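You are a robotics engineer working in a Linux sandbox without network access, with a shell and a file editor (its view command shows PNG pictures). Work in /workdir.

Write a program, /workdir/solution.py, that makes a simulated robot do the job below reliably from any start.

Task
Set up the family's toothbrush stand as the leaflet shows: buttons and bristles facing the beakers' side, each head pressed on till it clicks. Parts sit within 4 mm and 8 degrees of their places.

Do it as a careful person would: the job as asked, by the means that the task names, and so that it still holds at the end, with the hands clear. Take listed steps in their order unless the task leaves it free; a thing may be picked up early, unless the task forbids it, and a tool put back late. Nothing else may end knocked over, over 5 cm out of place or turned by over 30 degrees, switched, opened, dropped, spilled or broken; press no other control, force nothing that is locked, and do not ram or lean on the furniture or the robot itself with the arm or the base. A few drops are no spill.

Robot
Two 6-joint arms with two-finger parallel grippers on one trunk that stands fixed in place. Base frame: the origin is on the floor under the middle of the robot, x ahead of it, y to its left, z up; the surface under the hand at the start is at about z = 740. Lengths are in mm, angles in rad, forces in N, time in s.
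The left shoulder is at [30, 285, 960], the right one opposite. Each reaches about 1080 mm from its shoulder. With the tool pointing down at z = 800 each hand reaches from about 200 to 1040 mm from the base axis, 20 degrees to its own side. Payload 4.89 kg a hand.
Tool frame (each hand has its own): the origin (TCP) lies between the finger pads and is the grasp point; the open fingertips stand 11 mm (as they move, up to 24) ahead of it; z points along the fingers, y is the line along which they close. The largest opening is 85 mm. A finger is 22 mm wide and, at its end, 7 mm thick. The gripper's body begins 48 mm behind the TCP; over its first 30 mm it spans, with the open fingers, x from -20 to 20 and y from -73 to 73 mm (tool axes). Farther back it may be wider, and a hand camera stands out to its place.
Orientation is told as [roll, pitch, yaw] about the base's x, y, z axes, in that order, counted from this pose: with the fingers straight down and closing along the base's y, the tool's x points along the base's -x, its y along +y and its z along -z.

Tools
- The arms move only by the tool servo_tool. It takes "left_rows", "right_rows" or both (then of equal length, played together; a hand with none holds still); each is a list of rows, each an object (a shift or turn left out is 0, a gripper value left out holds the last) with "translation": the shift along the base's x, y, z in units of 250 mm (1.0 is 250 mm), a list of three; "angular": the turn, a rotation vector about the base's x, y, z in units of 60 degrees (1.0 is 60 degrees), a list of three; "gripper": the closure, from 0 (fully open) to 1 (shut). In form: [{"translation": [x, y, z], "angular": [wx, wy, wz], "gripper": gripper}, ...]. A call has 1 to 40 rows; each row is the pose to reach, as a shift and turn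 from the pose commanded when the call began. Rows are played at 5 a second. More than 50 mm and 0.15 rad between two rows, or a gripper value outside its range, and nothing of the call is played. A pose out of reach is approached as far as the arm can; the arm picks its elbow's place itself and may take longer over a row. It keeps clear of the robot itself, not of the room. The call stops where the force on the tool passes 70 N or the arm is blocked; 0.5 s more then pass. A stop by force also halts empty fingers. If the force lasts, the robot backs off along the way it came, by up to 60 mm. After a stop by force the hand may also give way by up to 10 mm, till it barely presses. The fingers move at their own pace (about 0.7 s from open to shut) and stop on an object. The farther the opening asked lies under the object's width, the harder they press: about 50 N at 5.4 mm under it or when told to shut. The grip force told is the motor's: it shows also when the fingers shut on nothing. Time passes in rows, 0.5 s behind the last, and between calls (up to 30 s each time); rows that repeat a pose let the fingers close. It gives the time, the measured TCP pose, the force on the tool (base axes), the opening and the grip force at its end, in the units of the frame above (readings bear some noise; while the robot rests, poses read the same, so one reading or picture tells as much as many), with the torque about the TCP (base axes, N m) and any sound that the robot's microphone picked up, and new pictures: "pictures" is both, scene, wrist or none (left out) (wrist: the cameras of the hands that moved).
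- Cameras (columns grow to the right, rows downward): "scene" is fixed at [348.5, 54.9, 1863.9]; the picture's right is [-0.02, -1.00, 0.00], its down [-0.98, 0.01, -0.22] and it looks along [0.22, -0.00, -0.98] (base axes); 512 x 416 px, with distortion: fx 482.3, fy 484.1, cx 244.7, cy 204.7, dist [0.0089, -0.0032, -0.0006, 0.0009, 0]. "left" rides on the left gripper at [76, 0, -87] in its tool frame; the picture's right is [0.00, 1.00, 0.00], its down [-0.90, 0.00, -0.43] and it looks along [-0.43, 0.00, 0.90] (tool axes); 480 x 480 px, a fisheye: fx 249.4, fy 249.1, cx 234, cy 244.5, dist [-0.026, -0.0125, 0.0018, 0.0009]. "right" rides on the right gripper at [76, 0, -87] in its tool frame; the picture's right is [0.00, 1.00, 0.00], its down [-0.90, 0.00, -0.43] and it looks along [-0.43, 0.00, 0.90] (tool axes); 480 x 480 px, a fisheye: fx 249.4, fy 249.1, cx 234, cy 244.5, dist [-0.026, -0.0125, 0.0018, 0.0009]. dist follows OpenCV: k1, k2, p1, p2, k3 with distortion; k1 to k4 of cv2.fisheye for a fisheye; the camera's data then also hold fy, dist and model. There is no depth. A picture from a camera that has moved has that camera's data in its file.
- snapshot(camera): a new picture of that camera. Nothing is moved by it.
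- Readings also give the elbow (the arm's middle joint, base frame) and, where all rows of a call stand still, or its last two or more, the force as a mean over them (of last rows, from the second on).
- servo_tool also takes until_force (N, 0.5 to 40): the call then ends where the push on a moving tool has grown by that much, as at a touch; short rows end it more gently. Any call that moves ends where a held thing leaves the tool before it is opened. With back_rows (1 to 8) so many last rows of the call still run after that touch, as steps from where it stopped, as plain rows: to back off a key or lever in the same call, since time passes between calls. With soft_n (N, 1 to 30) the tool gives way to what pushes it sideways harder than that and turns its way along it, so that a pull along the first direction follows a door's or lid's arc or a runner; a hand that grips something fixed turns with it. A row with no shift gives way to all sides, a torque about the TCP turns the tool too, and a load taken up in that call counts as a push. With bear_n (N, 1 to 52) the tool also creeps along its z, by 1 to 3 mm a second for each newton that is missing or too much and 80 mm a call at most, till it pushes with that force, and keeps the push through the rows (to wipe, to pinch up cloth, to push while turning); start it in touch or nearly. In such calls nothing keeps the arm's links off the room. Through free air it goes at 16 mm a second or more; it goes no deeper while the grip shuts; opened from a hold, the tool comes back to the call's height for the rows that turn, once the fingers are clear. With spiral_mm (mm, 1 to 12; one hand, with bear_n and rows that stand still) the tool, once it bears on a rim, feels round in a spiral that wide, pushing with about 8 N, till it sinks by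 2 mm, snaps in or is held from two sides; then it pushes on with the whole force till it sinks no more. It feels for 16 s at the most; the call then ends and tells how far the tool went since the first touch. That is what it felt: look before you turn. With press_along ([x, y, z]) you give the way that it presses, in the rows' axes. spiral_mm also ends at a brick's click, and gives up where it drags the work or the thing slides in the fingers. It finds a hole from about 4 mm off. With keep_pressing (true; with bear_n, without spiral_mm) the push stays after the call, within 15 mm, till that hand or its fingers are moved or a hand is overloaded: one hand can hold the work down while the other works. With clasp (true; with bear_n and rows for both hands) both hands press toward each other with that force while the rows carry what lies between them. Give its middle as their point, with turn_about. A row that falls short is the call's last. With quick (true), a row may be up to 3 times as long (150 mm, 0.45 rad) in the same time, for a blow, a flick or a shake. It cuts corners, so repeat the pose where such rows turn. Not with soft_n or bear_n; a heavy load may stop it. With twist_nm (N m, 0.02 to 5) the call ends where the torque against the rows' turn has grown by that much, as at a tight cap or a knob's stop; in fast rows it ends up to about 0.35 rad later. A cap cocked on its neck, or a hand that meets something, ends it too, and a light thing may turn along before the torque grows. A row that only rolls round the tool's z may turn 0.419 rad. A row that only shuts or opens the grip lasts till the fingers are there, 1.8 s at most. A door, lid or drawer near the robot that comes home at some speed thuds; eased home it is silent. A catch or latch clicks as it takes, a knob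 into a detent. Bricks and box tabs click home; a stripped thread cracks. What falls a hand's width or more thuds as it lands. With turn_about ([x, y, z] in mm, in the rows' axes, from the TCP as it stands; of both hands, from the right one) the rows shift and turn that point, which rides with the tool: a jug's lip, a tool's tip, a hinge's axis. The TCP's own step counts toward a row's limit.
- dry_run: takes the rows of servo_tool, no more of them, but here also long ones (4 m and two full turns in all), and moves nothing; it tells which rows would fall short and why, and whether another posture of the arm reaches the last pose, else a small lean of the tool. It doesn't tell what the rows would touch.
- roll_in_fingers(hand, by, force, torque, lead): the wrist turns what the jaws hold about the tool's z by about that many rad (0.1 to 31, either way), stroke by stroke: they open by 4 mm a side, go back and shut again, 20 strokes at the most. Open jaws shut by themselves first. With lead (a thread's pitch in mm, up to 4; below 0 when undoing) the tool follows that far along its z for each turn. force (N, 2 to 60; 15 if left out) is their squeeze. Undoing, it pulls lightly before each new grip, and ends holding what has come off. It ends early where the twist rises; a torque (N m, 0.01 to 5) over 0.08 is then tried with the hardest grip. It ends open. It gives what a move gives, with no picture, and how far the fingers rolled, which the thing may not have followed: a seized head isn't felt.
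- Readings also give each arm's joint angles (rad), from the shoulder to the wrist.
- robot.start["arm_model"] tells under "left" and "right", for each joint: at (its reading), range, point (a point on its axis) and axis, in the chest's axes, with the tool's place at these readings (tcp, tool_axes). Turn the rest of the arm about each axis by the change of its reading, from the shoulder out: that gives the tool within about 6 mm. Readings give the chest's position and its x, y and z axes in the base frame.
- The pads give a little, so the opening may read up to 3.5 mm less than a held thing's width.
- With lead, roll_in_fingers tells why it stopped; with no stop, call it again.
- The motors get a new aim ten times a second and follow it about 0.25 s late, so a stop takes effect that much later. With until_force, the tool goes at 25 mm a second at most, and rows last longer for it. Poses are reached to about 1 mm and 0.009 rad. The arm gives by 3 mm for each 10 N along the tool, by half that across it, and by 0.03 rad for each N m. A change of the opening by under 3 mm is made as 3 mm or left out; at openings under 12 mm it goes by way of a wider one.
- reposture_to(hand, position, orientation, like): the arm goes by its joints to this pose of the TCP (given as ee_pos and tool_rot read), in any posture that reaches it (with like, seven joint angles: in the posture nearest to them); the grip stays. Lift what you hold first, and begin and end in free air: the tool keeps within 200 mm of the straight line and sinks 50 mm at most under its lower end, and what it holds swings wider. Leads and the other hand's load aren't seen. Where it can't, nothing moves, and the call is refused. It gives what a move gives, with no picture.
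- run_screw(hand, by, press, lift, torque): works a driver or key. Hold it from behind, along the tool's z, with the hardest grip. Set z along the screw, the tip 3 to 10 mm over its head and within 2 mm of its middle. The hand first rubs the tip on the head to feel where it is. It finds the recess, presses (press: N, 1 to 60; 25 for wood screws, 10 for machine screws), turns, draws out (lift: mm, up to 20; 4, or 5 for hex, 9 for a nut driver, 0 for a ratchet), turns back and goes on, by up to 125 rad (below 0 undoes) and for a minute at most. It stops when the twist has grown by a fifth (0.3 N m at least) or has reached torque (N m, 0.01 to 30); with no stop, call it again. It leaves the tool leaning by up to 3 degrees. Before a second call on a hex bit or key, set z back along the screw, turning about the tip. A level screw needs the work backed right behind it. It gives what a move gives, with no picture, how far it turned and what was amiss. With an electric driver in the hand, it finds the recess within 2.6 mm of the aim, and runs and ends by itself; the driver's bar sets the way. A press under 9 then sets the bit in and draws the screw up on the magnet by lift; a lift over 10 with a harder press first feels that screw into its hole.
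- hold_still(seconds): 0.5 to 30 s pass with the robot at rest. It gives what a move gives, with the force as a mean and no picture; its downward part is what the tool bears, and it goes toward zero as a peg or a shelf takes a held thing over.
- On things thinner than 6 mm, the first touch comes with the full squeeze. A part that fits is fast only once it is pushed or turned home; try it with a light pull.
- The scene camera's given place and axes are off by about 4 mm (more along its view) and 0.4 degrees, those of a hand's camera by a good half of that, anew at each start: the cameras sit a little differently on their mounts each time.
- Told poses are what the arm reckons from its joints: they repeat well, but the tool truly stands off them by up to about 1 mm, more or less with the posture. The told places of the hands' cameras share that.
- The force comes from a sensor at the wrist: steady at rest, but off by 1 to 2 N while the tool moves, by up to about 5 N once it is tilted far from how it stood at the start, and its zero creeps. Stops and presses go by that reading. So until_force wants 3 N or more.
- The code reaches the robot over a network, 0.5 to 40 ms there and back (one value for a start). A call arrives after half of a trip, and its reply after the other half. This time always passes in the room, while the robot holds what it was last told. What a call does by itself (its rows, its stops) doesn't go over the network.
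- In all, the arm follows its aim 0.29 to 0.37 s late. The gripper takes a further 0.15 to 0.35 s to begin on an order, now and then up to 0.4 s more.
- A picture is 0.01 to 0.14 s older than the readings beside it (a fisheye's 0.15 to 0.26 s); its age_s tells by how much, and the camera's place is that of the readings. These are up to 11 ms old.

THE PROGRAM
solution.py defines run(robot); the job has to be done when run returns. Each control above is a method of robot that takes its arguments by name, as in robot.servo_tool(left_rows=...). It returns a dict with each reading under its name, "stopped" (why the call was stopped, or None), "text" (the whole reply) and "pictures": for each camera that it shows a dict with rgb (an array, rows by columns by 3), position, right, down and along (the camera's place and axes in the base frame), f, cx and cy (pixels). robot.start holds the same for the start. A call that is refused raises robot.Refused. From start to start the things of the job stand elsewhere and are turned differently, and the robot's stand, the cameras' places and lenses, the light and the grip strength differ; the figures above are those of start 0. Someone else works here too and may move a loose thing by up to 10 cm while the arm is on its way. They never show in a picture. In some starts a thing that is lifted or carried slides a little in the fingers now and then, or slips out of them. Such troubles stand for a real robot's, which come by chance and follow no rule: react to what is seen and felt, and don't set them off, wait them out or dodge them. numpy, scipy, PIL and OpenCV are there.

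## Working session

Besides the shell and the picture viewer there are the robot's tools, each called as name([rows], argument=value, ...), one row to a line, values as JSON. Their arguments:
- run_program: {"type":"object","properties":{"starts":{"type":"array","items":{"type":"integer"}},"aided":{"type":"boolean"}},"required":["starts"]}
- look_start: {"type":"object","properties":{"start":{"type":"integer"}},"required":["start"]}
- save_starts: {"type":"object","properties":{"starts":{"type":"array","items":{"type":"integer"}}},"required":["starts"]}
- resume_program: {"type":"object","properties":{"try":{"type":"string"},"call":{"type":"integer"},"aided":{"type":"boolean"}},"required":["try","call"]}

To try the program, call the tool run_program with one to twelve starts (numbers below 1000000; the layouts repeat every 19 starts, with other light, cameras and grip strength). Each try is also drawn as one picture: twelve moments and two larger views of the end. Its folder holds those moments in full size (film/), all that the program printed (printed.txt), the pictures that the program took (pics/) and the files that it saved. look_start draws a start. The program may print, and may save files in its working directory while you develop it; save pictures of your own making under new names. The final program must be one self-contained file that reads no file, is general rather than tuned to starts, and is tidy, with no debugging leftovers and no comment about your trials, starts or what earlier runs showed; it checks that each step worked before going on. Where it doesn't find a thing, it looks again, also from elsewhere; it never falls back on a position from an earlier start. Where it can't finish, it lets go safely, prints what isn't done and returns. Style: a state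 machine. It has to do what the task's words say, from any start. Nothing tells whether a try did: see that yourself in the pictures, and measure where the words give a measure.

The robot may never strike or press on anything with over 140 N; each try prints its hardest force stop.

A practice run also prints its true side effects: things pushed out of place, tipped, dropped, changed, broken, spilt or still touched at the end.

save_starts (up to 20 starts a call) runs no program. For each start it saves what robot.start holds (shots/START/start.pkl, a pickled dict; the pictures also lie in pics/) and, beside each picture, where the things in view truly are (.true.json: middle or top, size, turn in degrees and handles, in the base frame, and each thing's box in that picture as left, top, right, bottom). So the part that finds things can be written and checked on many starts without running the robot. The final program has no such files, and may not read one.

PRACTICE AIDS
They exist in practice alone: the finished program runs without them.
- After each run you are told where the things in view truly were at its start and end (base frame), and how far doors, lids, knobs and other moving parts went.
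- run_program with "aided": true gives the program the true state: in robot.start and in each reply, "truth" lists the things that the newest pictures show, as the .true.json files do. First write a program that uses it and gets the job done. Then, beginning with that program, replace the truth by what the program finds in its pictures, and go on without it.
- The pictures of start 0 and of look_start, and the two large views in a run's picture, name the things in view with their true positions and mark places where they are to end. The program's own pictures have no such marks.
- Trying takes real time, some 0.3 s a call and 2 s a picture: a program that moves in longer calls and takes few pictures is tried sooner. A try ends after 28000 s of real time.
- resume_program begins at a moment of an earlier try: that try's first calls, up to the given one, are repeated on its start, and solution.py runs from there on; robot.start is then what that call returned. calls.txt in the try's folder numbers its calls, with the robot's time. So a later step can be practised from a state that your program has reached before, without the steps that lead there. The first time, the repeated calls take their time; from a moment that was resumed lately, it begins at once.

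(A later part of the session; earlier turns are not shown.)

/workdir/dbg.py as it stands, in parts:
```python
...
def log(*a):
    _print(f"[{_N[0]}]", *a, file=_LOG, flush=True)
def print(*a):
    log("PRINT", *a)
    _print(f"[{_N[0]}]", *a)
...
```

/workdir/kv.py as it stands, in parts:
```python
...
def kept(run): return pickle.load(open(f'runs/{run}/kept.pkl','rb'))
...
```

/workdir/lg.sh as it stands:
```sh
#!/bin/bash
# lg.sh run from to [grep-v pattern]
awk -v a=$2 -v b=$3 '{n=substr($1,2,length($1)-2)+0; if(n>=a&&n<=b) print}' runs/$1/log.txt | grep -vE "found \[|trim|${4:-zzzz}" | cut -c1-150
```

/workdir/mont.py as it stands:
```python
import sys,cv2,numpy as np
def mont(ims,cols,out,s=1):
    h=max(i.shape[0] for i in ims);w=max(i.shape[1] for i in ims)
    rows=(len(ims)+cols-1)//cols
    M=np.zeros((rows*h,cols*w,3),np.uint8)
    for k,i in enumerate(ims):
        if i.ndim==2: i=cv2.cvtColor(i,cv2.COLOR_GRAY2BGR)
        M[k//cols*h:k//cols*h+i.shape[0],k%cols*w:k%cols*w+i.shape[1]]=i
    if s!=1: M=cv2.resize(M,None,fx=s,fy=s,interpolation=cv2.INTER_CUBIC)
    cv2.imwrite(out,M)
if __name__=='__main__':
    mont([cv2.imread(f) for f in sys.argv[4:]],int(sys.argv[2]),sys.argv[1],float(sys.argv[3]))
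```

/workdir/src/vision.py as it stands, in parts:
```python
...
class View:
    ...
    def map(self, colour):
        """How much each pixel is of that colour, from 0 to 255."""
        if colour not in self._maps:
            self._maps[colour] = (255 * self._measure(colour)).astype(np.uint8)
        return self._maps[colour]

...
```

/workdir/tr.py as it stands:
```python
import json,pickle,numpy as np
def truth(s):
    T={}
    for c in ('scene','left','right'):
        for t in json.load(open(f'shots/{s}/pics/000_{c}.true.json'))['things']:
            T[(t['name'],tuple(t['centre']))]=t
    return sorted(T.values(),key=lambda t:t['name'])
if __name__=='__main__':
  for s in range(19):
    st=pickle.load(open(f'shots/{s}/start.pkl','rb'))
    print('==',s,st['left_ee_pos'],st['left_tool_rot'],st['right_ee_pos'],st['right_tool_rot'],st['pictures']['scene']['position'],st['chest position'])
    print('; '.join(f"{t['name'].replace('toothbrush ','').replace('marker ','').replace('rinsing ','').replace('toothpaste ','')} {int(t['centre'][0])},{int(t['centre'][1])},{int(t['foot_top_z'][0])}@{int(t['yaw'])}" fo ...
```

```bash
cd /workdir && ls runs | tail -30 && cat dev.py && grep -h "PRINT\|TEXT" runs/014_start*/log.txt | cut -c1-170 | head -120
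```

```text
010_start0
010_start1
010_start10
010_start11
010_start2
010_start3
010_start4
010_start5
010_start6
010_start7
010_start8
010_start9
011_start12
011_start13
011_start14
011_start15
011_start16
011_start17
011_start18
012_start0
012_start1
013_start0
014_start2
014_start3
014_start4
014_start5
014_start6
014_start7
014_start8
014_start9
"""load the src modules into one namespace for offline tests"""
import json,glob,pickle,time,sys,os
log=print
for _m in ('geometry','vision','planning','motion','job','machine'):
    if os.path.exists(f'/workdir/src/{_m}.py'): exec(compile(open(f'/workdir/src/{_m}.py').read(),f'src/{_m}.py','exec'))
from mont import mont
from tr import truth
np.set_printoptions(precision=2,suppress=True,linewidth=200)
class FakeHand:
    def __init__(s,gap=85): s.gap=gap;s.mount=CAMERA_MOUNT.copy()
def pic(f):
    f=f.replace('.png','');p=json.load(open(f+'.json'));p['rgb']=cv2.imread(f+'.png')[...,::-1].copy();return p
def view(f,hand,gap=85):
    hand.gap=gap;v=View(pic(f),hand);v.raw=cv2.imread(f.replace('.png','')+'.png');v.file=f;return v
def overlay(v,items,s=4,crop=None,blocks=(),reach=2,size=60):
    """items: (thing,T); green = edge found within .9px, red = not"""
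    im=cv2.resize(v.raw,None,fx=s,fy=s,interpolation=cv2.INTER_CUBIC)
    for t,T in items:
        P,_,off,ok=measure_edges(t,T,v,blocks,reach)
        for q,o,k in zip(v.project(P),off,ok):
            cv2.circle(im,tuple(np.round((q+.5)*s-.5).astype(int).tolist()),1,(0,255,0) if k and abs(o)<.9 else (0,0,255),-1)
    if crop is not None:
        c=np.clip(v.project(np.array(crop,float)),size,480-size).astype(int);im=im[(c[1]-size)*s:(c[1]+size)*s,(c[0]-size)*s:(c[0]+size)*s]
    return im
def sdir(s): return f'runs/{"010" if s<12 else "011"}_start{s}'
[348] PRINT Insert: the head doesn't go into its place
[390] PRINT Click: the spare head 1 doesn't click
[582] PRINT Not done: spare head 1
[341] PRINT Insert: the head doesn't go into its place
[491] PRINT Insert: the hood doesn't go into its place
[587] PRINT The toothbrush stand is set up.
[157] PRINT Insert: the blue handle doesn't go into its place
[248] PRINT Settle: the green handle doesn't go into its place
[276] PRINT Approach: the blue handle can't be made out
[370] PRINT Verify: the blue ring has not stayed in its place
[517] PRINT Insert: the head doesn't go into its place
[786] TEXT heard: thud
[786] TEXT stopped in row 5 (left hand): the held thing left the tool; the commanded pose is now the measured one
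[786] PRINT Carry: the left arm stopped in row 5 (left hand): the held thing left the tool; the commanded pose is now the measured one
[820] PRINT Not done: blue handle, blue ring, head on the blue handle, cover on the blue handle
[238] PRINT Click: the head on the blue handle doesn't click
[313] TEXT heard: thud
[329] PRINT Click: the head on the green handle doesn't click
[563] PRINT Not done: blue handle, blue ring, head on the blue handle, head on the green handle, cover on the blue handle, cover on the green handle, teal beaker
[134] PRINT Insert: the green handle doesn't go into its place
[223] PRINT Insert: the green handle doesn't go into its place
[278] PRINT Settle: the green handle doesn't go into its place
[453] PRINT Approach: the cover is not where it was
[657] PRINT The hood doesn't sit right.
[736] PRINT The toothbrush stand is set up.
[108] PRINT Settle: the blue handle doesn't go into its place
[186] PRINT Grasp: the fingers meet something on their way down to the pink ring
[213] TEXT stopped in row 40 (left hand): the held thing left the tool; the commanded pose is now the measured one
[213] PRINT Carry: the left arm stopped in row 40 (left hand): the held thing left the tool; the commanded pose is now the measured one
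[242] PRINT Approach: the green handle can't be made out
[308] PRINT Approach: the pink ring is not where it was
[584] TEXT stopped in row 7 (left hand): the held thing left the tool; the commanded pose is now the measured one
[584] PRINT Settle: the left arm stopped in row 7 (left hand): the held thing left the tool; the commanded pose is now the measured one
[670] PRINT The toothbrush stand is set up.
[102] PRINT Insert: the pink handle doesn't go into its place
[205] TEXT stopped in row 5 (left hand): the held thing left the tool; the commanded pose is now the measured one
[205] PRINT Insert: the left arm stopped in row 5 (left hand): the held thing left the tool; the commanded pose is now the measured one
[303] PRINT Insert: the blue handle doesn't go into its place
[394] PRINT Insert: the blue handle doesn't go into its place
[542] PRINT Insert: the green handle doesn't go into its place
[594] PRINT Settle: the green handle doesn't go into its place
[683] PRINT Insert: the green handle doesn't go into its place
[857] PRINT Approach: the cover is not where it was
[935] PRINT Settle: the cover doesn't go into its place
[935] PRINT Not done: cover on the blue handle, cover on the green handle, spare head 1, spare head 2, hood, purple beaker, teal beaker, tube
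[390] PRINT The toothbrush stand is set up.
```

```bash
cd /workdir && ./lg.sh 014_start9 0 400 "refit|push" | head -150
```

```text
[12] calibrated left 0.89 [592.   22.2] [3.3 2.2 2. ]
[15] calibrated right 0.92 [591.5  22.5] [-0.3 -0.7 -0.3]
[15] == pink handle left 90 0.1 0
[22] grip 27.4 48.6 [0.  0.1 0.3]
[24]   miss 0.7 -0.7 63.4 / -0.2 -0.2 0.2
[26]   miss 0.7 -0.6 27.2 / -0.2 -0.3 0.2
[28]   insert [0 0] -0.6 of 22.0 [0.1 0.  0.6]
[29]   settle -0.6 [-0.  -0.1  0. ]
[31]   verify 0.0 -0.0 0.0 / -0.0 -0.0 -0.0 (array([0.7]), array([0.8])) 
[31] == blue handle left 90 3.0 20
[37] grip 27.4 49.0 [ 0.   0.9 -0.3]
[39]   miss 0.3 0.1 63.8 / -0.2 0.2 0.1
[41]   miss -0.7 -0.3 26.7 / -0.2 0.2 0.1
[43]   insert [0 0] -0.6 of 22.0 [ 0.4  0.1 -1.2]
[44]   settle -0.6 [-0.4  0.2  0. ]
[46]   verify -0.0 -0.0 0.0 / -0.0 0.0 -0.0 (array([0.7]), array([0.8])) 
[46] == green handle left 90 3.0 20
[52] grip 27.4 48.5 [ 0.5  0.7 -1.1]
[54]   miss -0.5 0.1 63.4 / 0.1 0.3 -0.2
[56]   miss -0.5 -0.4 26.5 / 0.1 0.2 -0.2
[58]   insert [0 0] -0.9 of 22.0 [0.2 0.  0.8]
[59]   settle -0.9 [-0.1  0.3  0. ]
[61]   verify -0.0 0.0 -0.0 / 0.0 0.0 0.0 (array([0.7]), array([0.8])) 
[61] == pink ring right 0 0.0 0
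[68] grip 15.6 24.2 [-0.6  0.5  0.5]
[70]   miss -1.3 -0.5 71.6 / 0.0 -0.4 -0.2
[72]   miss 0.2 0.4 33.7 / -0.0 -0.3 -0.2
[74]   insert [0 0] 0.0 of 29.0 [0.2 1.3 0.7]
[75]   settle 0.0 [ 0.1 -0.2  0. ]
[77]   verify -0.0 0.0 -0.0 / 0.0 0.0 0.0 (array([0.5]), array([0.8])) 
[77] == blue ring right 0 0.0 0
[83] grip 16.7 29.0 [ 0.2 -0.2 -0.1]
[85]   miss -1.2 -0.2 70.5 / 0.2 -0.3 0.4
[87]   miss 0.1 -0.4 34.0 / 0.3 0.1 -0.2
[89]   insert [0 0] 0.3 of 29.0 [-0.6  0.9  0.9]
[90]   settle 0.4 [0.4 0.2 0. ]
[92]   verify 0.3 0.5 0.2 / 0.5 0.0 1.2 (array([0.5]), array([0.8])) 
[92] == green ring right 0 0.0 0
[98] grip 16.7 27.4 [-0.8  0.1  0.6]
[100]   miss -1.1 0.0 71.0 / -0.1 -0.3 0.0
[102]   miss 0.5 -0.6 33.7 / 0.1 0.1 0.0
[104]   insert [0 0] -0.2 of 29.0 [-0.3  1.   0.6]
[105]   settle 0.0 [-0.1 -0.2  0. ]
[107]   verify -1.2 0.3 -0.0 / 1.0 0.3 0.8 (array([0.5]), array([0.7])) 
[107] == head on the pink handle right 90 0.2 0
[113] grip 13.3 31.8 [ 0.1  1.4 -0.1]
[115]   miss -1.3 -0.6 62.2 / 0.7 -0.3 0.2
[117]   miss -0.5 0.2 25.4 / 0.2 0.2 0.2
[119]   insert [0 0] 12.5 of 20.0 [-0.4  0.3  0. ]
[127]   click from [ 0.4 -0.2  0.1]
[137]   verify 0.7 -1.3 -1.1 / 0.3 -1.2 0.8 (array([0.6]), array([1.])) heard: snap
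[137] == head on the blue handle left 90 0.3 0
[144] grip 13.3 38.4 [ 0.6 -0.2  0.4]
[146]   miss -0.9 -1.1 61.3 / 1.2 -0.5 -0.3
[148]   miss 0.3 -0.2 25.0 / -0.2 -0.2 -0.3
[150]   insert [0 0] 13.0 of 20.0 [ 1.2 -0.4 -0.2]
[158]   click from [ 0.3  0.3 -0.4]
[166]   verify 0.1 -2.1 -1.2 / 0.2 -0.4 -1.3 (array([0.6]), array([1.])) heard: snap
[166] == head on the green handle left 90 0.3 0
[172] grip 13.3 30.0 [ 0.9 -0.4  0. ]
[174]   miss -2.2 -2.8 61.4 / 1.2 -0.5 -0.1
[176]   miss 0.4 0.3 24.2 / -0.1 0.1 0.0
[178]   insert [0 0] 12.2 of 20.0 [ 0.7 -0.2 -0.9]
[185]   click from [-0.2  0.6 -1. ]
[192]   verify -0.3 -2.0 -1.3 / 1.2 -0.2 0.1 (array([0.5]), array([1.])) heard: snap
[192] == cover on the pink handle left 90 0.1 0
[198] grip 20.9 23.4 [ 0.6 -0.3 -0.4]
[200]   miss -0.5 -2.1 67.2 / -0.4 0.3 0.6
[202]   miss 0.8 0.2 29.3 / -0.3 -0.2 0.2
[204]   insert [0 0] -1.1 of 24.5 [ 0.8 -0.4  3.6]
[205]   settle -1.2 [-0.  -0.2  0. ]
[207]   verify 0.0 -0.0 -0.0 / -0.0 -0.0 -0.0 (array([0.8]), array([0.6])) 
[207] == cover on the blue handle left 90 0.2 0
[213] grip 21.3 23.9 [ 1.1 -0.3  0.1]
[215]   miss -0.4 2.8 66.5 / -0.9 -0.5 0.4
[217]   miss -0.5 -2.4 28.9 / 0.1 0.1 -1.0
[219]   miss 0.4 -0.3 30.1 / 0.1 0.1 0.1
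[221]   insert [0 0] -1.3 of 24.5 [ 0.6 -0.8  1.1]
[222]   settle -1.3 [0.1 0.  0. ]
[224]   verify -0.0 -0.0 -0.0 / -0.0 0.0 -0.0 (array([0.8]), array([0.6])) 
[224] == cover on the green handle left 90 0.3 0
[230] grip 21.3 23.7 [ 1.  -0.4  0.3]
[232]   miss -0.5 0.8 66.2 / -0.6 -0.4 0.9
[234]   miss 0.3 -0.1 29.4 / -0.2 0.2 0.3
[236]   insert [0 0] 22.7 of 24.5 [ 0.8 -0.1  0.7]
[238]   miss 0.3 2.6 66.2 / -0.7 0.2 0.3
[240]   miss -0.2 -0.0 29.0 / -0.1 -0.2 -0.1
[242]   insert [0 0] 22.2 of 24.5 [ 0.7 -0.3  0.7]
[244]   miss -0.1 2.9 66.4 / -0.0 -0.1 0.3
[246]   miss -0.0 -3.5 29.6 / 0.7 -0.3 -0.7
[248]   miss -0.1 0.1 29.2 / 0.1 0.2 -0.3
[250]   insert [0 0] 22.3 of 24.5 [ 0.9 -0.2  1.1]
[253]   insert [1.1 0.6] -1.3 of 24.5 [ 0.5 -0.4  3.2]
[254]   settle -1.3 [0.  0.2 0. ]
[256]   verify 1.1 0.3 -0.3 / -2.7 -0.3 0.4 (array([0.8]), array([0.6])) 
[256] == spare head 1 right 90 0.3 0
[263] grip 13.3 29.9 [-0.5  1.2  0.2]
[265]   miss 0.5 0.2 59.1 / 0.2 -0.2 -0.3
[267]   miss -0.0 0.2 21.8 / 0.2 -0.2 -0.3
[269]   insert [0 0] 11.9 of 17.0 [ 0.3  1.4 -0.3]
[277]   click from [ 0.5 -0.4 -0.6]
[285]   verify 1.3 0.6 -0.2 / 1.1 -2.3 -1.1 (array([0.2]), array([0.9])) heard: snap
[285] == spare head 2 right 90 2.2 0
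[291] grip 13.3 30.7 [ 0.   0.4 -0.1]
[293]   miss -0.7 0.1 59.3 / 0.1 -0.1 0.4
[295]   miss 0.0 0.3 21.7 / 0.1 -0.1 -0.1
[297]   insert [0 0] 11.0 of 17.0 [ 0.4  0.9 -0.5]
[305]   click from [ 0.4  0.1 -0.6]
[313]   verify 0.0 0.0 -0.0 / 0.0 -0.0 -0.0 (array([0.2]), array([0.9])) heard: snap
[313] == hood left 0 0.2 0
[320] grip 39.9 18.6 [ 1.4 -0.7  0.6]
[322]   miss 5.0 0.0 75.1 / 0.1 -1.4 -0.9
[324]   miss -0.4 0.1 15.7 / 0.0 0.3 0.2
[326]   insert [0 0] 4.3 of 7.0 [ 1.2 -0.2  0.7]
[328]   miss 1.5 0.4 47.0 / 0.1 -1.1 0.4
[330]   miss -0.2 0.0 11.9 / 0.0 0.1 0.1
[332]   insert [0 0] 1.5 of 7.0 [ 0.9 -0.4  0.8]
[333]   settle 1.5 [0.1 0.1 0. ]
[335]   verify -0.0 -0.0 0.0 / -0.0 0.0 0.0 (array([0.6]), array([1.])) 
[335] == purple beaker left 0 1.0 10
[341] grip 53.6 23.4 [ 1.3 -0.4 -0.4]
[343]   miss -0.9 0.6 65.2 / 0.3 0.2 0.0
[345]   miss 0.1 0.5 26.9 / 0.3 0.2 0.0
[347]   insert [0 0] 0.2 of 22.0 [ 0.6 -0.7  0.1]
[348]   settle 0.2 [-0.2  0.3  0. ]
[350]   verify -0.0 1.2 -0.4 / 0.8 0.6 -2.0 (array([0.6]), array([0.7])) 
[350] == teal beaker left 0 1.0 10
[356] grip 53.2 18.8 [ 1.  -0.4 -0.1]
[358]   miss -0.0 -0.2 63.8 / 0.1 -0.1 -0.1
[360]   miss 0.2 0.3 27.4 / 0.1 -0.1 -0.0
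[362]   insert [0 0] -0.3 of 22.0 [ 0.8 -0.4  0.1]
[363]   settle -0.3 [0.  0.4 0. ]
[365]   verify 0.0 -0.0 -0.0 / -0.0 -0.0 0.0 (array([0.5]), array([0.7])) 
[365] == tube right 0 0.1 0
[372] grip 19.4 19.1 [-0.1  0.2 -0.4]
[374]   miss -0.4 -0.1 64.2 / 0.2 0.3 -0.1
[376]   miss 0.7 -0.6 27.8 / -0.2 -0.3 -0.0
[378]   insert [0 0] -0.6 of 22.0 [-0.2  0.8  1.1]
[379]   settle -0.6 [0.1 0.1 0. ]
[381]   verify -0.0 0.0 -0.0 / 0.0 0.0 -0.0 (array([0.1]), array([0.9])) 
[390] PRINT The toothbrush stand is set up.
[391] t 837.6 cpu 38
```

```bash
cd /workdir && ls runs/014_start9 runs/014_start9/film && ./lg.sh 014_start9 313 336 && SZ=100 S=3 C=3 python kv.py 014_start9 320:hood 322:hood 324:hood 330:hood 333:hood 335:hood
```

```text
runs/014_start9:
calls.txt
film
film.png
kept.pkl
log.txt
pics
printed.txt
solution.py

runs/014_start9/film:
00_0s.png
01_32s.png
02_78s.png
03_107s.png
04_157s.png
05_196s.png
06_278s.png
07_344s.png
08_474s.png
09_588s.png
10_764s.png
11_838s.png
[313]   refit head -0.1 -0.9 -0.5 / 0.1 -1.0 -1.5 0.33 0.57 0.70 62
[313]   verify 0.0 0.0 -0.0 / 0.0 -0.0 -0.0 (array([0.2]), array([0.9])) heard: snap
[313] == hood left 0 0.2 0
[317]   refit hood 1.2 -0.3 -0.0 / 0.0 -0.0 0.1 0.56 0.72 0.90 396
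[320] grip 39.9 18.6 [ 1.4 -0.7  0.6]
[320]   refit hood -1.0 0.4 -0.0 / -0.1 -0.6 -0.0 0.43 0.52 0.71 213
[322]   refit hood 3.4 0.1 -5.0 / 0.3 -1.1 -0.7 0.53 0.61 0.80 295
[322]   refit stand 0.1 -0.4 0.5 / 0.0 -0.0 0.1 0.86 0.86 0.95 155
[322]   miss 5.0 0.0 75.1 / 0.1 -1.4 -0.9
[324]   refit hood -0.1 0.1 4.1 / 0.1 0.2 0.0 0.43 0.57 0.64 181
[324]   refit stand -0.0 0.1 0.6 / -0.0 -0.0 -0.1 0.78 0.98 1.00 150
[324]   miss -0.4 0.1 15.7 / 0.0 0.3 0.2
[326]   insert [0 0] 4.3 of 7.0 [ 1.2 -0.2  0.7]
[328]   refit hood 0.1 0.0 -1.7 / 0.0 -0.9 0.3 0.55 0.63 0.86 253
[328]   refit stand 0.1 -0.2 0.6 / 0.0 0.0 0.0 0.84 0.87 0.93 156
[328]   miss 1.5 0.4 47.0 / 0.1 -1.1 0.4
[330]   refit hood 0.2 0.1 3.5 / -0.1 0.7 0.1 0.46 0.52 0.65 178
[330]   refit stand 0.0 0.2 0.8 / 0.0 -0.0 -0.0 0.69 0.97 1.00 151
[330]   miss -0.2 0.0 11.9 / 0.0 0.1 0.1
[332]   insert [0 0] 1.5 of 7.0 [ 0.9 -0.4  0.8]
[333]   refit hood -0.1 -0.1 0.5 / -0.2 -1.6 -0.2 0.56 0.58 0.76 185
[333]   settle 1.5 [0.1 0.1 0. ]
[335]   refit hood 1.7 0.0 -0.9 / -0.0 2.7 0.1 0.47 0.61 0.80 313
[335]   verify -0.0 -0.0 0.0 / -0.0 0.0 0.0 (array([0.6]), array([1.])) 
[335] == purple beaker left 0 1.0 10
```

View /workdir/v/a.png

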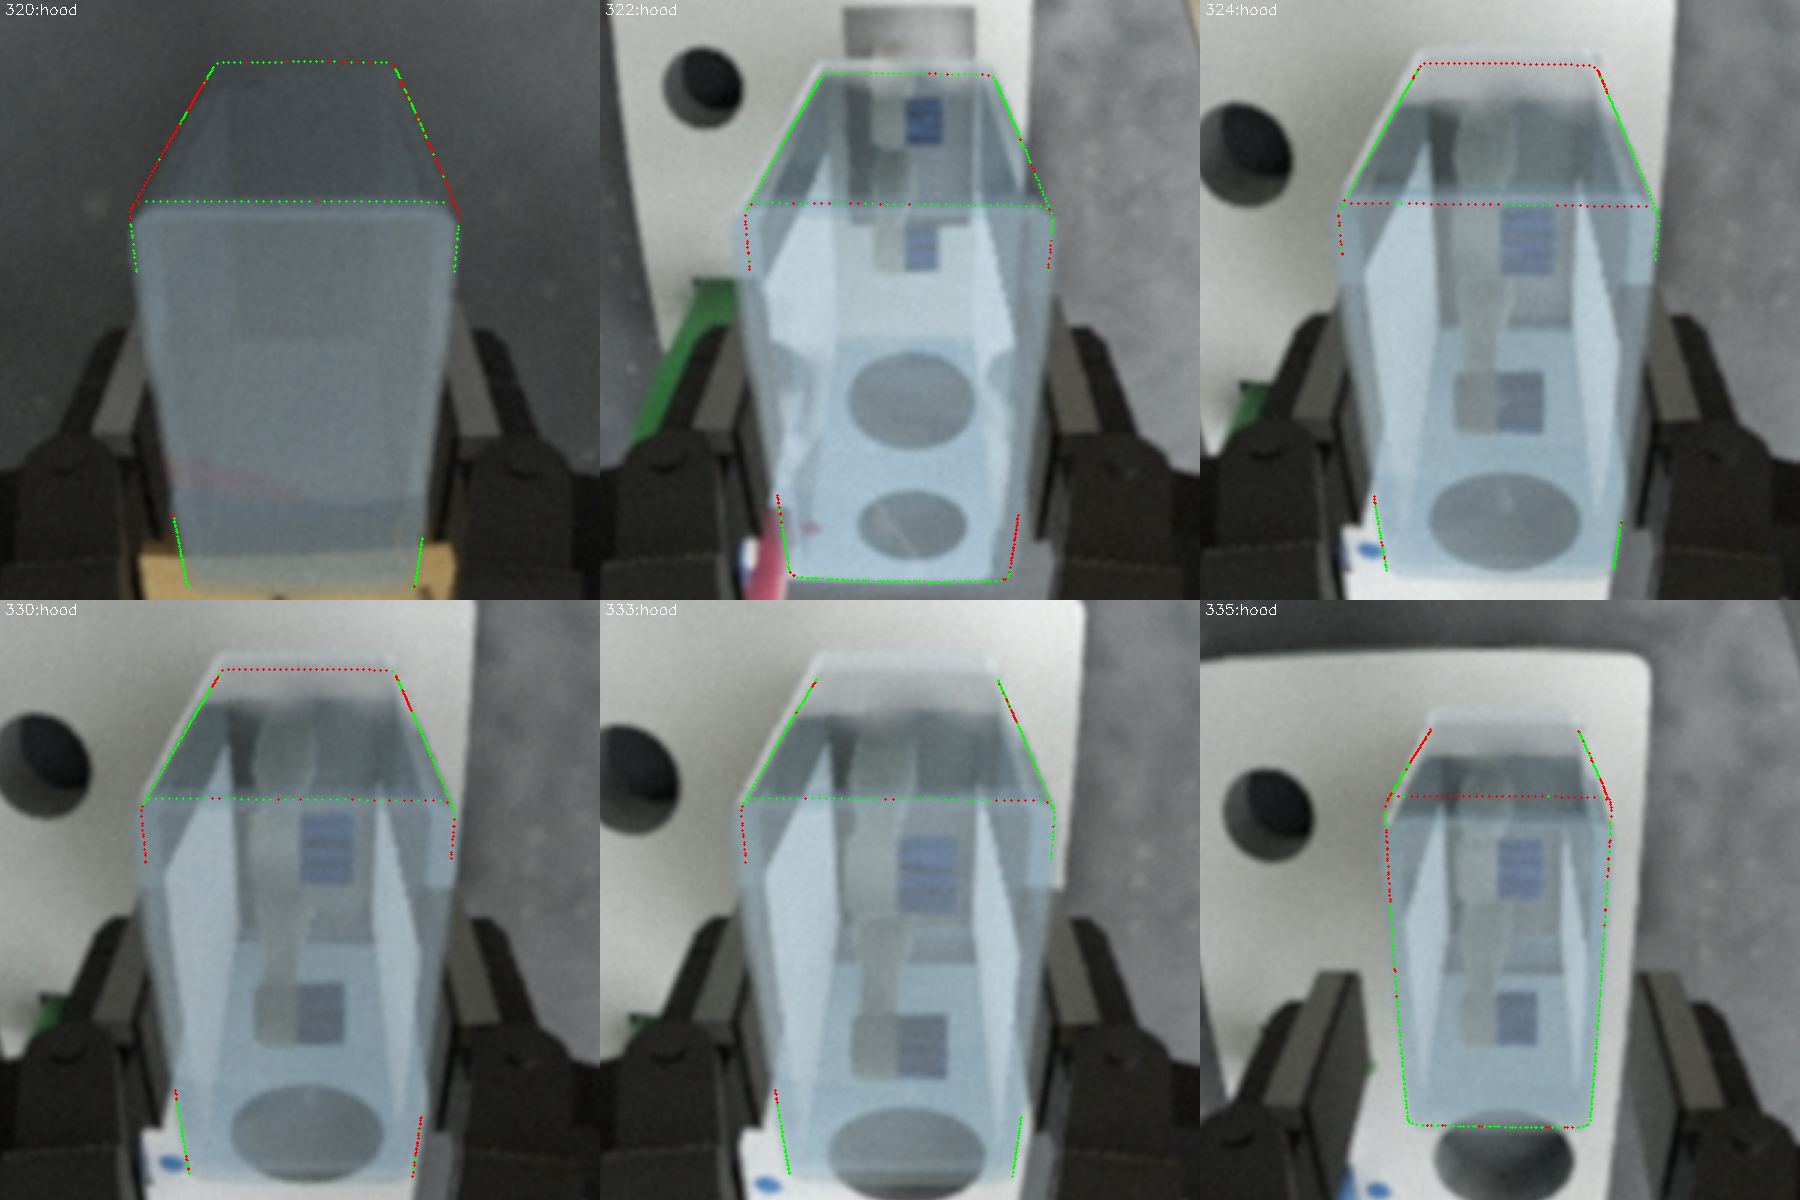

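```bash
cd /workdir && cat > a1.py <<'E'
from kv import *
import re
for s in range(2,10):
    run=f'014_start{s}';K=kept(run)
    L=open(f'runs/{run}/log.txt').read().splitlines()
    last=None
    for k in K:
        if not k['own']: continue
        l=[x for x in L if x.startswith(f"[{k['call']}]   refit {k['name']}")][0]
        a,b,sh=map(float,l.split()[-4:-1])
        if b-a>0.22: print(s,l)
E
python a1.py | cut -c1-120
```

```text
2 [22]   refit pink handle -0.1 0.8 0.0 / -0.4 -0.1 -0.2 0.48 0.78 0.98 259
2 [37]   refit blue handle -0.3 0.8 -0.0 / -0.1 -0.2 -0.1 0.36 0.72 0.96 263
2 [75]   refit pink ring 0.0 0.0 -5.9 / 0.0 -0.1 -0.0 0.37 1.00 1.00 1
2 [84]   refit blue ring 0.3 0.4 0.0 / -0.0 -0.0 0.1 0.52 0.78 1.00 23
2 [91]   refit blue ring -0.2 0.0 -0.3 / 0.0 0.1 0.0 0.56 0.97 1.00 2
2 [101]   refit green ring 0.1 0.0 0.7 / 0.0 0.1 0.0 0.29 0.90 1.00 22
2 [144]   refit head 0.7 0.3 -11.0 / 0.3 -0.4 0.0 0.29 0.73 0.97 90
2 [199]   refit cover 0.4 0.6 -0.0 / 0.0 -0.0 0.1 0.53 0.91 1.00 42
2 [214]   refit cover 0.2 0.6 -0.0 / 0.0 -0.0 0.0 0.62 0.90 1.00 38
2 [247]   refit cover -0.4 0.5 -0.0 / 0.0 -0.0 -0.1 0.52 0.96 1.00 37
2 [249]   refit cover 0.1 0.0 -3.7 / 0.0 -1.2 -0.0 0.17 0.91 1.00 41
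2 [275]   refit head 0.2 -0.1 -2.0 / -0.1 0.5 -0.0 0.28 0.54 0.69 65
2 [541]   refit teal beaker 0.4 0.1 0.9 / 0.1 0.1 0.0 0.37 0.60 0.73 126
2 [546]   refit teal beaker -0.4 -0.0 -1.2 / 0.0 -4.5 0.0 0.48 0.72 0.86 78
3 [22]   refit pink handle 0.1 0.5 0.0 / -0.2 0.0 -0.7 0.54 0.81 0.96 237
3 [83]   refit blue ring -0.1 -0.8 0.0 / -0.0 -0.0 0.0 0.50 0.88 1.00 26
3 [90]   refit blue ring -0.1 -0.0 -0.2 / 0.0 -11.5 -0.0 0.43 0.94 1.00 2
3 [106]   refit green ring 0.3 0.0 -0.0 / -0.0 2.6 0.0 0.52 0.86 0.95 19
3 [538]   refit purple beaker 0.3 0.7 0.0 / 0.1 -0.1 0.0 0.44 0.70 0.85 151
4 [92]   refit blue handle 0.3 0.6 0.0 / -0.4 0.1 -1.0 0.51 0.76 0.94 265
4 [200]   refit green handle 0.4 0.6 0.0 / -0.1 0.2 -0.7 0.40 0.75 0.93 264
4 [202]   refit green handle 1.8 -0.1 -2.4 / -0.1 -5.6 0.0 0.41 0.64 0.82 224
4 [307]   refit blue handle -1.7 -0.2 -5.3 / -0.2 -4.8 -0.1 0.37 0.62 0.88 102
4 [323]   refit green handle 0.0 -0.4 0.8 / -1.4 18.1 2.4 0.31 0.55 0.72 170
4 [529]   refit head 0.6 0.3 -11.9 / 0.2 -3.1 0.1 0.27 0.67 0.87 87
4 [628]   refit cover 0.5 0.4 0.0 / 0.0 -0.0 -0.4 0.40 0.89 1.00 37
4 [630]   refit cover 0.0 0.0 -0.5 / 0.0 -0.2 -0.0 0.66 0.89 1.00 37
4 [643]   refit cover -0.3 0.5 0.0 / 0.0 -0.0 -0.1 0.55 0.92 0.97 36
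4 [743]   refit purple beaker -0.2 0.6 0.0 / -0.0 -0.1 0.6 0.46 0.77 0.93 171
4 [758]   refit teal beaker -0.3 0.7 0.0 / -0.0 -0.1 -0.1 0.48 0.73 0.96 177
4 [776]   refit teal beaker -0.7 0.3 1.3 / 0.3 -0.3 -0.1 0.34 0.68 0.91 105
4 [784]   refit tube -0.2 0.5 0.0 / 0.3 -0.0 -1.5 0.33 0.64 0.84 168
5 [118]   refit pink ring 0.1 0.8 0.0 / 0.0 -0.0 0.0 0.51 0.78 0.96 25
5 [125]   refit pink ring 0.3 0.0 0.2 / 0.0 -0.4 0.0 0.50 0.92 1.00 15
5 [133]   refit blue ring -0.0 0.7 0.0 / 0.0 -0.0 -0.0 0.58 0.89 0.96 25
5 [156]   refit green ring -0.7 0.0 -0.8 / 0.0 10.5 -0.0 0.00 0.74 0.86 12
5 [157]   refit green ring 0.1 0.0 1.7 / 0.0 -0.3 0.0 0.06 0.90 1.00 22
5 [291]   refit head 0.4 -0.7 0.0 / -0.1 -0.1 -0.1 0.39 0.62 0.83 72
5 [345]   refit cover 0.2 0.8 -0.0 / 0.0 -0.0 -0.1 0.64 0.95 1.00 36
5 [476]   refit teal beaker -0.3 0.8 0.0 / 0.0 -0.1 0.6 0.48 0.76 0.94 169
5 [480]   refit teal beaker -0.3 -0.3 1.0 / -0.5 1.1 0.1 0.43 0.71 0.89 157
5 [484]   refit teal beaker 1.0 -0.2 10.0 / -0.3 2.9 0.1 0.31 0.64 0.78 133
5 [490]   refit teal beaker 0.3 0.0 5.8 / -0.0 1.0 0.0 0.34 0.62 0.80 115
6 [21]   refit pink handle 0.1 0.8 0.0 / -0.5 -0.0 -0.3 0.52 0.78 0.97 245
6 [38]   refit blue handle -0.7 0.7 -0.0 / -0.4 -0.0 -1.3 0.45 0.74 0.94 259
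6 [330]   refit blue ring 0.3 -0.1 0.0 / -0.0 -0.0 0.0 0.65 0.89 1.00 23
6 [502]   refit cover 0.2 0.6 0.0 / 0.0 -0.0 -0.1 0.68 0.94 1.00 34
6 [664]   refit hood 0.0 1.0 0.0 / -0.0 -0.1 -0.2 0.38 0.68 0.88 215
6 [702]   refit teal beaker -0.3 1.0 0.0 / 0.1 -0.1 -0.4 0.38 0.69 0.88 159
7 [21]   refit pink handle -0.0 1.5 0.0 / -0.6 0.0 -0.8 0.30 0.73 0.97 249
7 [53]   refit blue handle 0.3 1.5 0.0 / -0.6 -0.1 -0.5 0.28 0.70 0.96 266
7 [147]   refit green handle 0.5 1.3 -0.0 / -0.8 -0.1 -0.8 0.37 0.63 0.87 241
7 [211]   refit blue handle 0.1 2.7 0.0 / 0.1 0.0 -0.4 0.10 0.48 0.61 89
7 [230]   refit blue handle -0.2 1.5 0.0 / -0.5 0.1 0.4 0.34 0.78 0.97 205
7 [264]   refit green handle 2.1 -0.1 -10.0 / -0.3 -8.5 -0.3 0.16 0.39 0.45 71
7 [268]   refit green handle 0.4 0.4 -0.2 / 0.9 -14.8 1.3 0.17 0.43 0.59 87
7 [324]   refit pink ring -0.0 1.3 0.0 / 0.0 0.0 0.0 0.43 0.92 1.00 27
7 [331]   refit pink ring 0.3 0.0 0.3 / 0.0 -0.5 0.0 0.59 0.84 0.94 16
7 [340]   refit blue ring -0.3 1.0 -0.0 / 0.0 -0.0 -0.0 0.48 0.71 1.00 24
7 [347]   refit blue ring -0.3 0.0 -0.5 / 0.0 0.2 -0.0 0.30 0.94 1.00 2
7 [355]   refit green ring 0.6 1.1 0.0 / 0.0 -0.0 0.1 0.38 0.82 1.00 22
7 [362]   refit green ring -0.3 0.0 -0.4 / 0.0 0.1 0.0 0.33 0.95 1.00 2
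7 [371]   refit head 0.4 1.0 0.0 / 0.0 -0.1 -0.1 0.30 0.72 0.88 92
7 [455]   refit cover -0.3 1.4 -0.0 / 0.0 -0.0 0.1 0.51 0.92 1.00 40
7 [470]   refit cover 0.1 1.3 -0.0 / 0.0 -0.0 0.1 0.61 0.88 0.97 39
7 [485]   refit cover 0.2 1.1 -0.0 / 0.0 -0.0 -0.1 0.63 0.88 1.00 43
7 [576]   refit purple beaker 0.9 1.3 0.0 / -0.0 0.0 0.0 0.41 0.64 0.85 155
7 [600]   refit purple beaker 6.4 -0.2 0.0 / -0.0 -0.0 -0.1 0.35 0.63 0.87 71
8 [21]   refit pink handle 0.2 1.1 0.0 / -0.3 0.0 -0.4 0.34 0.81 0.98 250
8 [145]   refit blue handle -0.1 1.1 0.0 / -0.6 -0.1 -0.5 0.44 0.74 0.98 270
8 [224]   refit blue handle -0.9 -0.4 0.7 / -0.9 14.8 1.7 0.25 0.65 0.87 196
8 [406]   refit blue handle -1.5 -0.0 0.1 / 0.5 -1.6 0.1 0.44 0.70 0.87 199
8 [463]   refit green handle -0.2 1.1 0.0 / -0.6 -0.0 -0.4 0.40 0.64 0.92 231
8 [704]   refit green handle 0.4 1.1 0.0 / -0.3 0.2 -0.1 0.40 0.73 0.98 180
8 [729]   refit pink ring 0.1 0.0 0.2 / 0.0 -5.8 -0.0 0.12 0.96 1.00 1
8 [737]   refit blue ring -0.3 0.4 0.0 / 0.0 -0.0 -0.0 0.68 0.91 1.00 22
8 [874]   refit cover -0.4 1.1 0.0 / 0.0 -0.0 0.0 0.50 0.93 1.00 35
8 [891]   refit cover 0.1 1.0 0.0 / 0.0 -0.0 0.0 0.69 0.93 1.00 36
9 [52]   refit green handle 0.2 0.4 0.0 / 0.0 0.2 -0.5 0.50 0.74 0.96 267
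9 [75]   refit pink ring -0.1 0.0 -0.1 / 0.0 -5.7 0.0 0.45 0.99 1.00 1
9 [90]   refit blue ring 0.1 0.0 0.1 / 0.0 0.2 0.0 0.54 0.83 0.86 12
9 [105]   refit green ring 0.2 -0.0 0.2 / 0.0 -0.3 -0.0 0.45 0.80 0.93 13
9 [198]   refit cover 0.3 0.4 0.0 / 0.0 -0.0 -0.0 0.64 0.94 1.00 38
9 [213]   refit cover 0.3 0.4 0.0 / 0.0 0.0 -0.3 0.56 0.94 1.00 37
```

```bash
cd /workdir && grep -n "== spare" runs/014_start[234]/log.txt; ./lg.sh 014_start2 258 392 | head -150
```

```text
runs/014_start2/log.txt:309:[256] == spare head 1 right 90 0.4 0
runs/014_start2/log.txt:419:[400] == spare head 2 right 90 0.3 0
runs/014_start3/log.txt:287:[245] == spare head 1 right 90 0.2 0
runs/014_start3/log.txt:402:[377] == spare head 2 right 90 2.2 0
runs/014_start4/log.txt:708:[664] == spare head 1 left 90 0.7 0
runs/014_start4/log.txt:741:[694] == spare head 2 left 90 3.1 0
[260]   refit rack 0.0 -0.5 0.0 / 0.0 0.0 -0.1 0.87 0.93 1.00 261
[260]   refit head 0.5 -0.2 -0.0 / 0.0 0.0 -3.7 0.59 0.67 0.94 107
[263] grip 13.2 32.4 [0.3 0.1 0.7]
[263]   refit head -0.3 -0.3 0.0 / -0.0 -0.1 -0.0 0.46 0.55 0.76 71
[265]   refit head -0.1 0.1 0.2 / 0.0 0.3 0.0 0.37 0.37 0.49 47
[265]   refit stand 0.6 -0.1 0.4 / -0.0 0.0 -0.0 0.73 0.88 0.95 567
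[265]   miss -0.4 -0.2 58.4 / 0.2 -0.2 0.0
[267]   refit head 0.6 -0.0 7.6 / -0.1 3.2 -0.0 0.48 0.58 0.68 64
[267]   refit stand -0.2 0.2 0.4 / 0.0 0.0 -0.0 0.71 0.86 0.94 545
[267]   miss 0.2 -2.8 29.5 / -3.0 -0.3 0.0
[269]   refit head 0.2 -0.0 -0.2 / -0.1 0.2 -0.0 0.49 0.50 0.65 60
[269]   refit stand 0.1 -0.3 0.3 / 0.0 0.0 -0.0 0.79 0.83 0.92 605
[269]   miss -0.5 -0.5 24.4 / -0.3 0.1 0.0
[271]   insert [0 0] 24.5 of 17.0 [1.7 0.6 2.3]
[273]   refit head 0.2 0.1 -8.0 / 0.1 -1.6 0.0 0.17 0.29 0.39 39
[273]   refit stand -0.0 0.2 0.3 / 0.0 0.0 0.0 0.77 0.84 0.92 526
[273]   miss 0.4 -0.0 54.6 / 0.1 -0.1 -0.0
[275]   refit head 0.2 -0.1 -2.0 / -0.1 0.5 -0.0 0.28 0.54 0.69 65
[275]   refit stand -0.3 -0.2 0.3 / 0.0 0.0 -0.1 0.68 0.86 0.93 585
[275]   miss 0.4 -0.4 24.3 / -0.5 -0.1 0.0
[277]   insert [0 0] 24.2 of 17.0 [1.4 1.3 1.6]
[279]   refit head -0.1 -0.2 -0.3 / -0.2 1.7 0.0 0.14 0.27 0.37 36
[279]   refit stand 0.2 0.1 0.4 / -0.0 0.0 0.1 0.73 0.85 0.91 539
[279]   miss -0.3 -0.1 54.4 / -0.2 0.0 -0.1
[281]   refit head 0.1 -0.2 0.0 / -0.3 -0.5 -0.0 0.17 0.29 0.45 43
[281]   refit stand -0.2 -0.1 0.2 / 0.0 0.0 -0.0 0.80 0.87 0.94 598
[281]   miss -0.5 -0.3 24.1 / -0.2 0.1 -0.0
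[283]   insert [0 0] 24.2 of 17.0 [1.4 1.1 1.6]
[286]   insert [1.1 0.6] 24.2 of 17.0 [0.5 0.4 1.5]
[289]   insert [0.  1.3] 24.1 of 17.0 [0.4 0.9 2.2]
[292]   insert [-1.1  0.6] 24.1 of 17.0 [1.4 0.6 1.5]
[295]   insert [-1.1 -0.6] 24.1 of 17.0 [1.3 0.6 1.4]
[298]   insert [-0.  -1.3] 24.2 of 17.0 [1.2 0.4 1.4]
[301]   insert [ 1.1 -0.7] 23.9 of 17.0 [1.4 1.  1.3]
[303]   refit head 0.2 0.0 -7.4 / 0.0 -1.8 -0.0 0.11 0.29 0.40 40
[303]   refit stand 0.0 0.3 0.4 / -0.0 0.0 0.0 0.69 0.85 0.91 525
[303]   miss 1.3 -0.8 54.8 / 0.1 -0.2 -0.0
[305]   refit head 0.0 -0.3 0.2 / -0.3 -1.0 -0.1 0.23 0.43 0.64 61
[305]   refit stand 0.1 -0.5 0.3 / -0.0 0.0 -0.1 0.74 0.83 0.92 617
[305]   miss 0.9 1.4 23.9 / 1.1 -0.4 -0.0
[307]   refit head 0.1 -0.1 0.6 / -0.2 -0.2 -0.0 0.41 0.49 0.63 57
[307]   refit stand -0.2 0.2 0.3 / 0.0 0.0 0.0 0.67 0.82 0.90 538
[307]   miss 0.5 0.7 23.5 / 0.3 -0.1 -0.1
[309]   insert [0 0] 22.7 of 17.0 [1.4 1.1 1.5]
[311]   refit head 0.1 -0.1 0.6 / -0.1 1.5 0.0 0.21 0.27 0.34 31
[311]   refit stand 0.2 0.1 0.4 / 0.0 0.0 0.0 0.78 0.88 0.96 564
[311]   miss -0.2 0.1 56.6 / 0.1 -0.1 -0.1
[313]   refit head -0.0 -0.2 1.4 / -0.3 -1.1 -0.1 0.33 0.49 0.71 62
[313]   refit stand 0.2 -0.1 0.3 / 0.0 0.0 -0.0 0.78 0.83 0.92 584
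[313]   miss 0.9 1.5 22.3 / 1.3 -0.3 -0.1
[315]   refit head 0.1 -0.1 5.0 / -0.1 -1.5 -0.0 0.49 0.52 0.67 51
[315]   refit stand -0.0 0.2 0.2 / 0.0 0.0 0.0 0.78 0.86 0.95 554
[315]   miss -0.5 -0.3 23.8 / -0.3 0.2 -0.1
[317]   insert [0 0] 17.3 of 17.0 [ 1.3  2.2 -0.7]
[320]   insert [2.4 0.8] 20.3 of 17.0 [1.3 1.3 1.5]
[323]   insert [1.5 2. ] 20.3 of 17.0 [1.3 0.5 0.5]
[326]   insert [0.  2.5] 20.3 of 17.0 [1.2 1.  0.3]
[329]   insert [-1.5  2. ] 20.3 of 17.0 [0.8 0.6 0.6]
[332]   insert [-2.4  0.8] 20.3 of 17.0 [0.9 0.6 1.1]
[335]   insert [-2.4 -0.8] 19.2 of 17.0 [-0.3  0.3  0.6]
[338]   insert [-1.5 -2. ] 17.2 of 17.0 [-0.8  0.6  0.3]
[341]   insert [-0.  -2.5] 13.7 of 17.0 [0.4 0.9 0.8]
[344]   insert [ 1.5 -2. ] 17.6 of 17.0 [0.5 0.4 0.8]
[347]   insert [ 2.4 -0.8] 18.8 of 17.0 [1.5 0.3 0.9]
[348] PRINT Insert: the head doesn't go into its place
[360]   refit head -0.0 0.0 5.2 / 0.1 -0.7 0.0 0.24 0.28 0.36 28
[360]   refit stand 0.0 -0.4 0.2 / -0.0 0.0 -0.0 0.77 0.86 0.93 550
[360]   miss 1.0 -0.9 61.0 / -1.3 -0.9 0.2
[362]   refit head 0.1 0.1 4.9 / 0.1 -1.4 -0.0 0.30 0.51 0.66 51
[362]   refit stand -0.1 -0.0 0.4 / 0.0 0.0 -0.0 0.77 0.88 0.94 558
[362]   miss -0.4 1.4 20.3 / 1.3 0.3 0.2
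[364]   refit head -0.6 -0.1 17.7 / 0.0 -0.4 -0.0 0.50 0.35 0.49 28
[364]   refit stand 0.0 0.2 0.4 / 0.0 0.0 -0.0 0.73 0.86 0.94 540
[364]   miss 0.4 -0.0 28.8 / -0.0 -0.1 -0.3
[366]   insert [0 0] 6.1 of 17.0 [0.9 0.7 0.7]
[368]   refit stand 0.0 -0.1 0.1 / -0.0 0.0 0.1 0.87 0.88 0.95 564
[368]   refit head -0.4 0.0 -0.0 / -0.4 0.0 0.1 0.26 0.31 0.41 33
[373]   refit stand 0.1 0.1 0.4 / -0.0 0.0 -0.0 0.79 0.87 0.94 527
[373]   refit head -0.3 -0.5 -0.0 / 1.0 -0.2 0.1 0.29 0.30 0.41 32
[376]   click from [ 0.6  0.7 -8.9]
[377]   push [702.4 124.4 867.2] [ 0.9 -0.1  7.2] 
[378]   push [702.8 124.6 863.1] [0.6 0.4 7.1] 
[379]   push [702.7 124.6 861.3] [ 1.4  0.2 10.9] 
[380]   push [702.8 124.8 860.3] [ 1.8  0.4 16. ] 
[381]   push [703.6 124.4 859.3] [ 1.9  0.7 20.5] 
[385]   refit stand 0.1 0.0 0.3 / -0.0 0.0 0.0 0.84 0.88 0.94 542
[385]   refit head -0.1 0.1 0.0 / -0.6 0.4 0.1 0.20 0.19 0.29 23
[390] PRINT Click: the spare head 1 doesn't click
```

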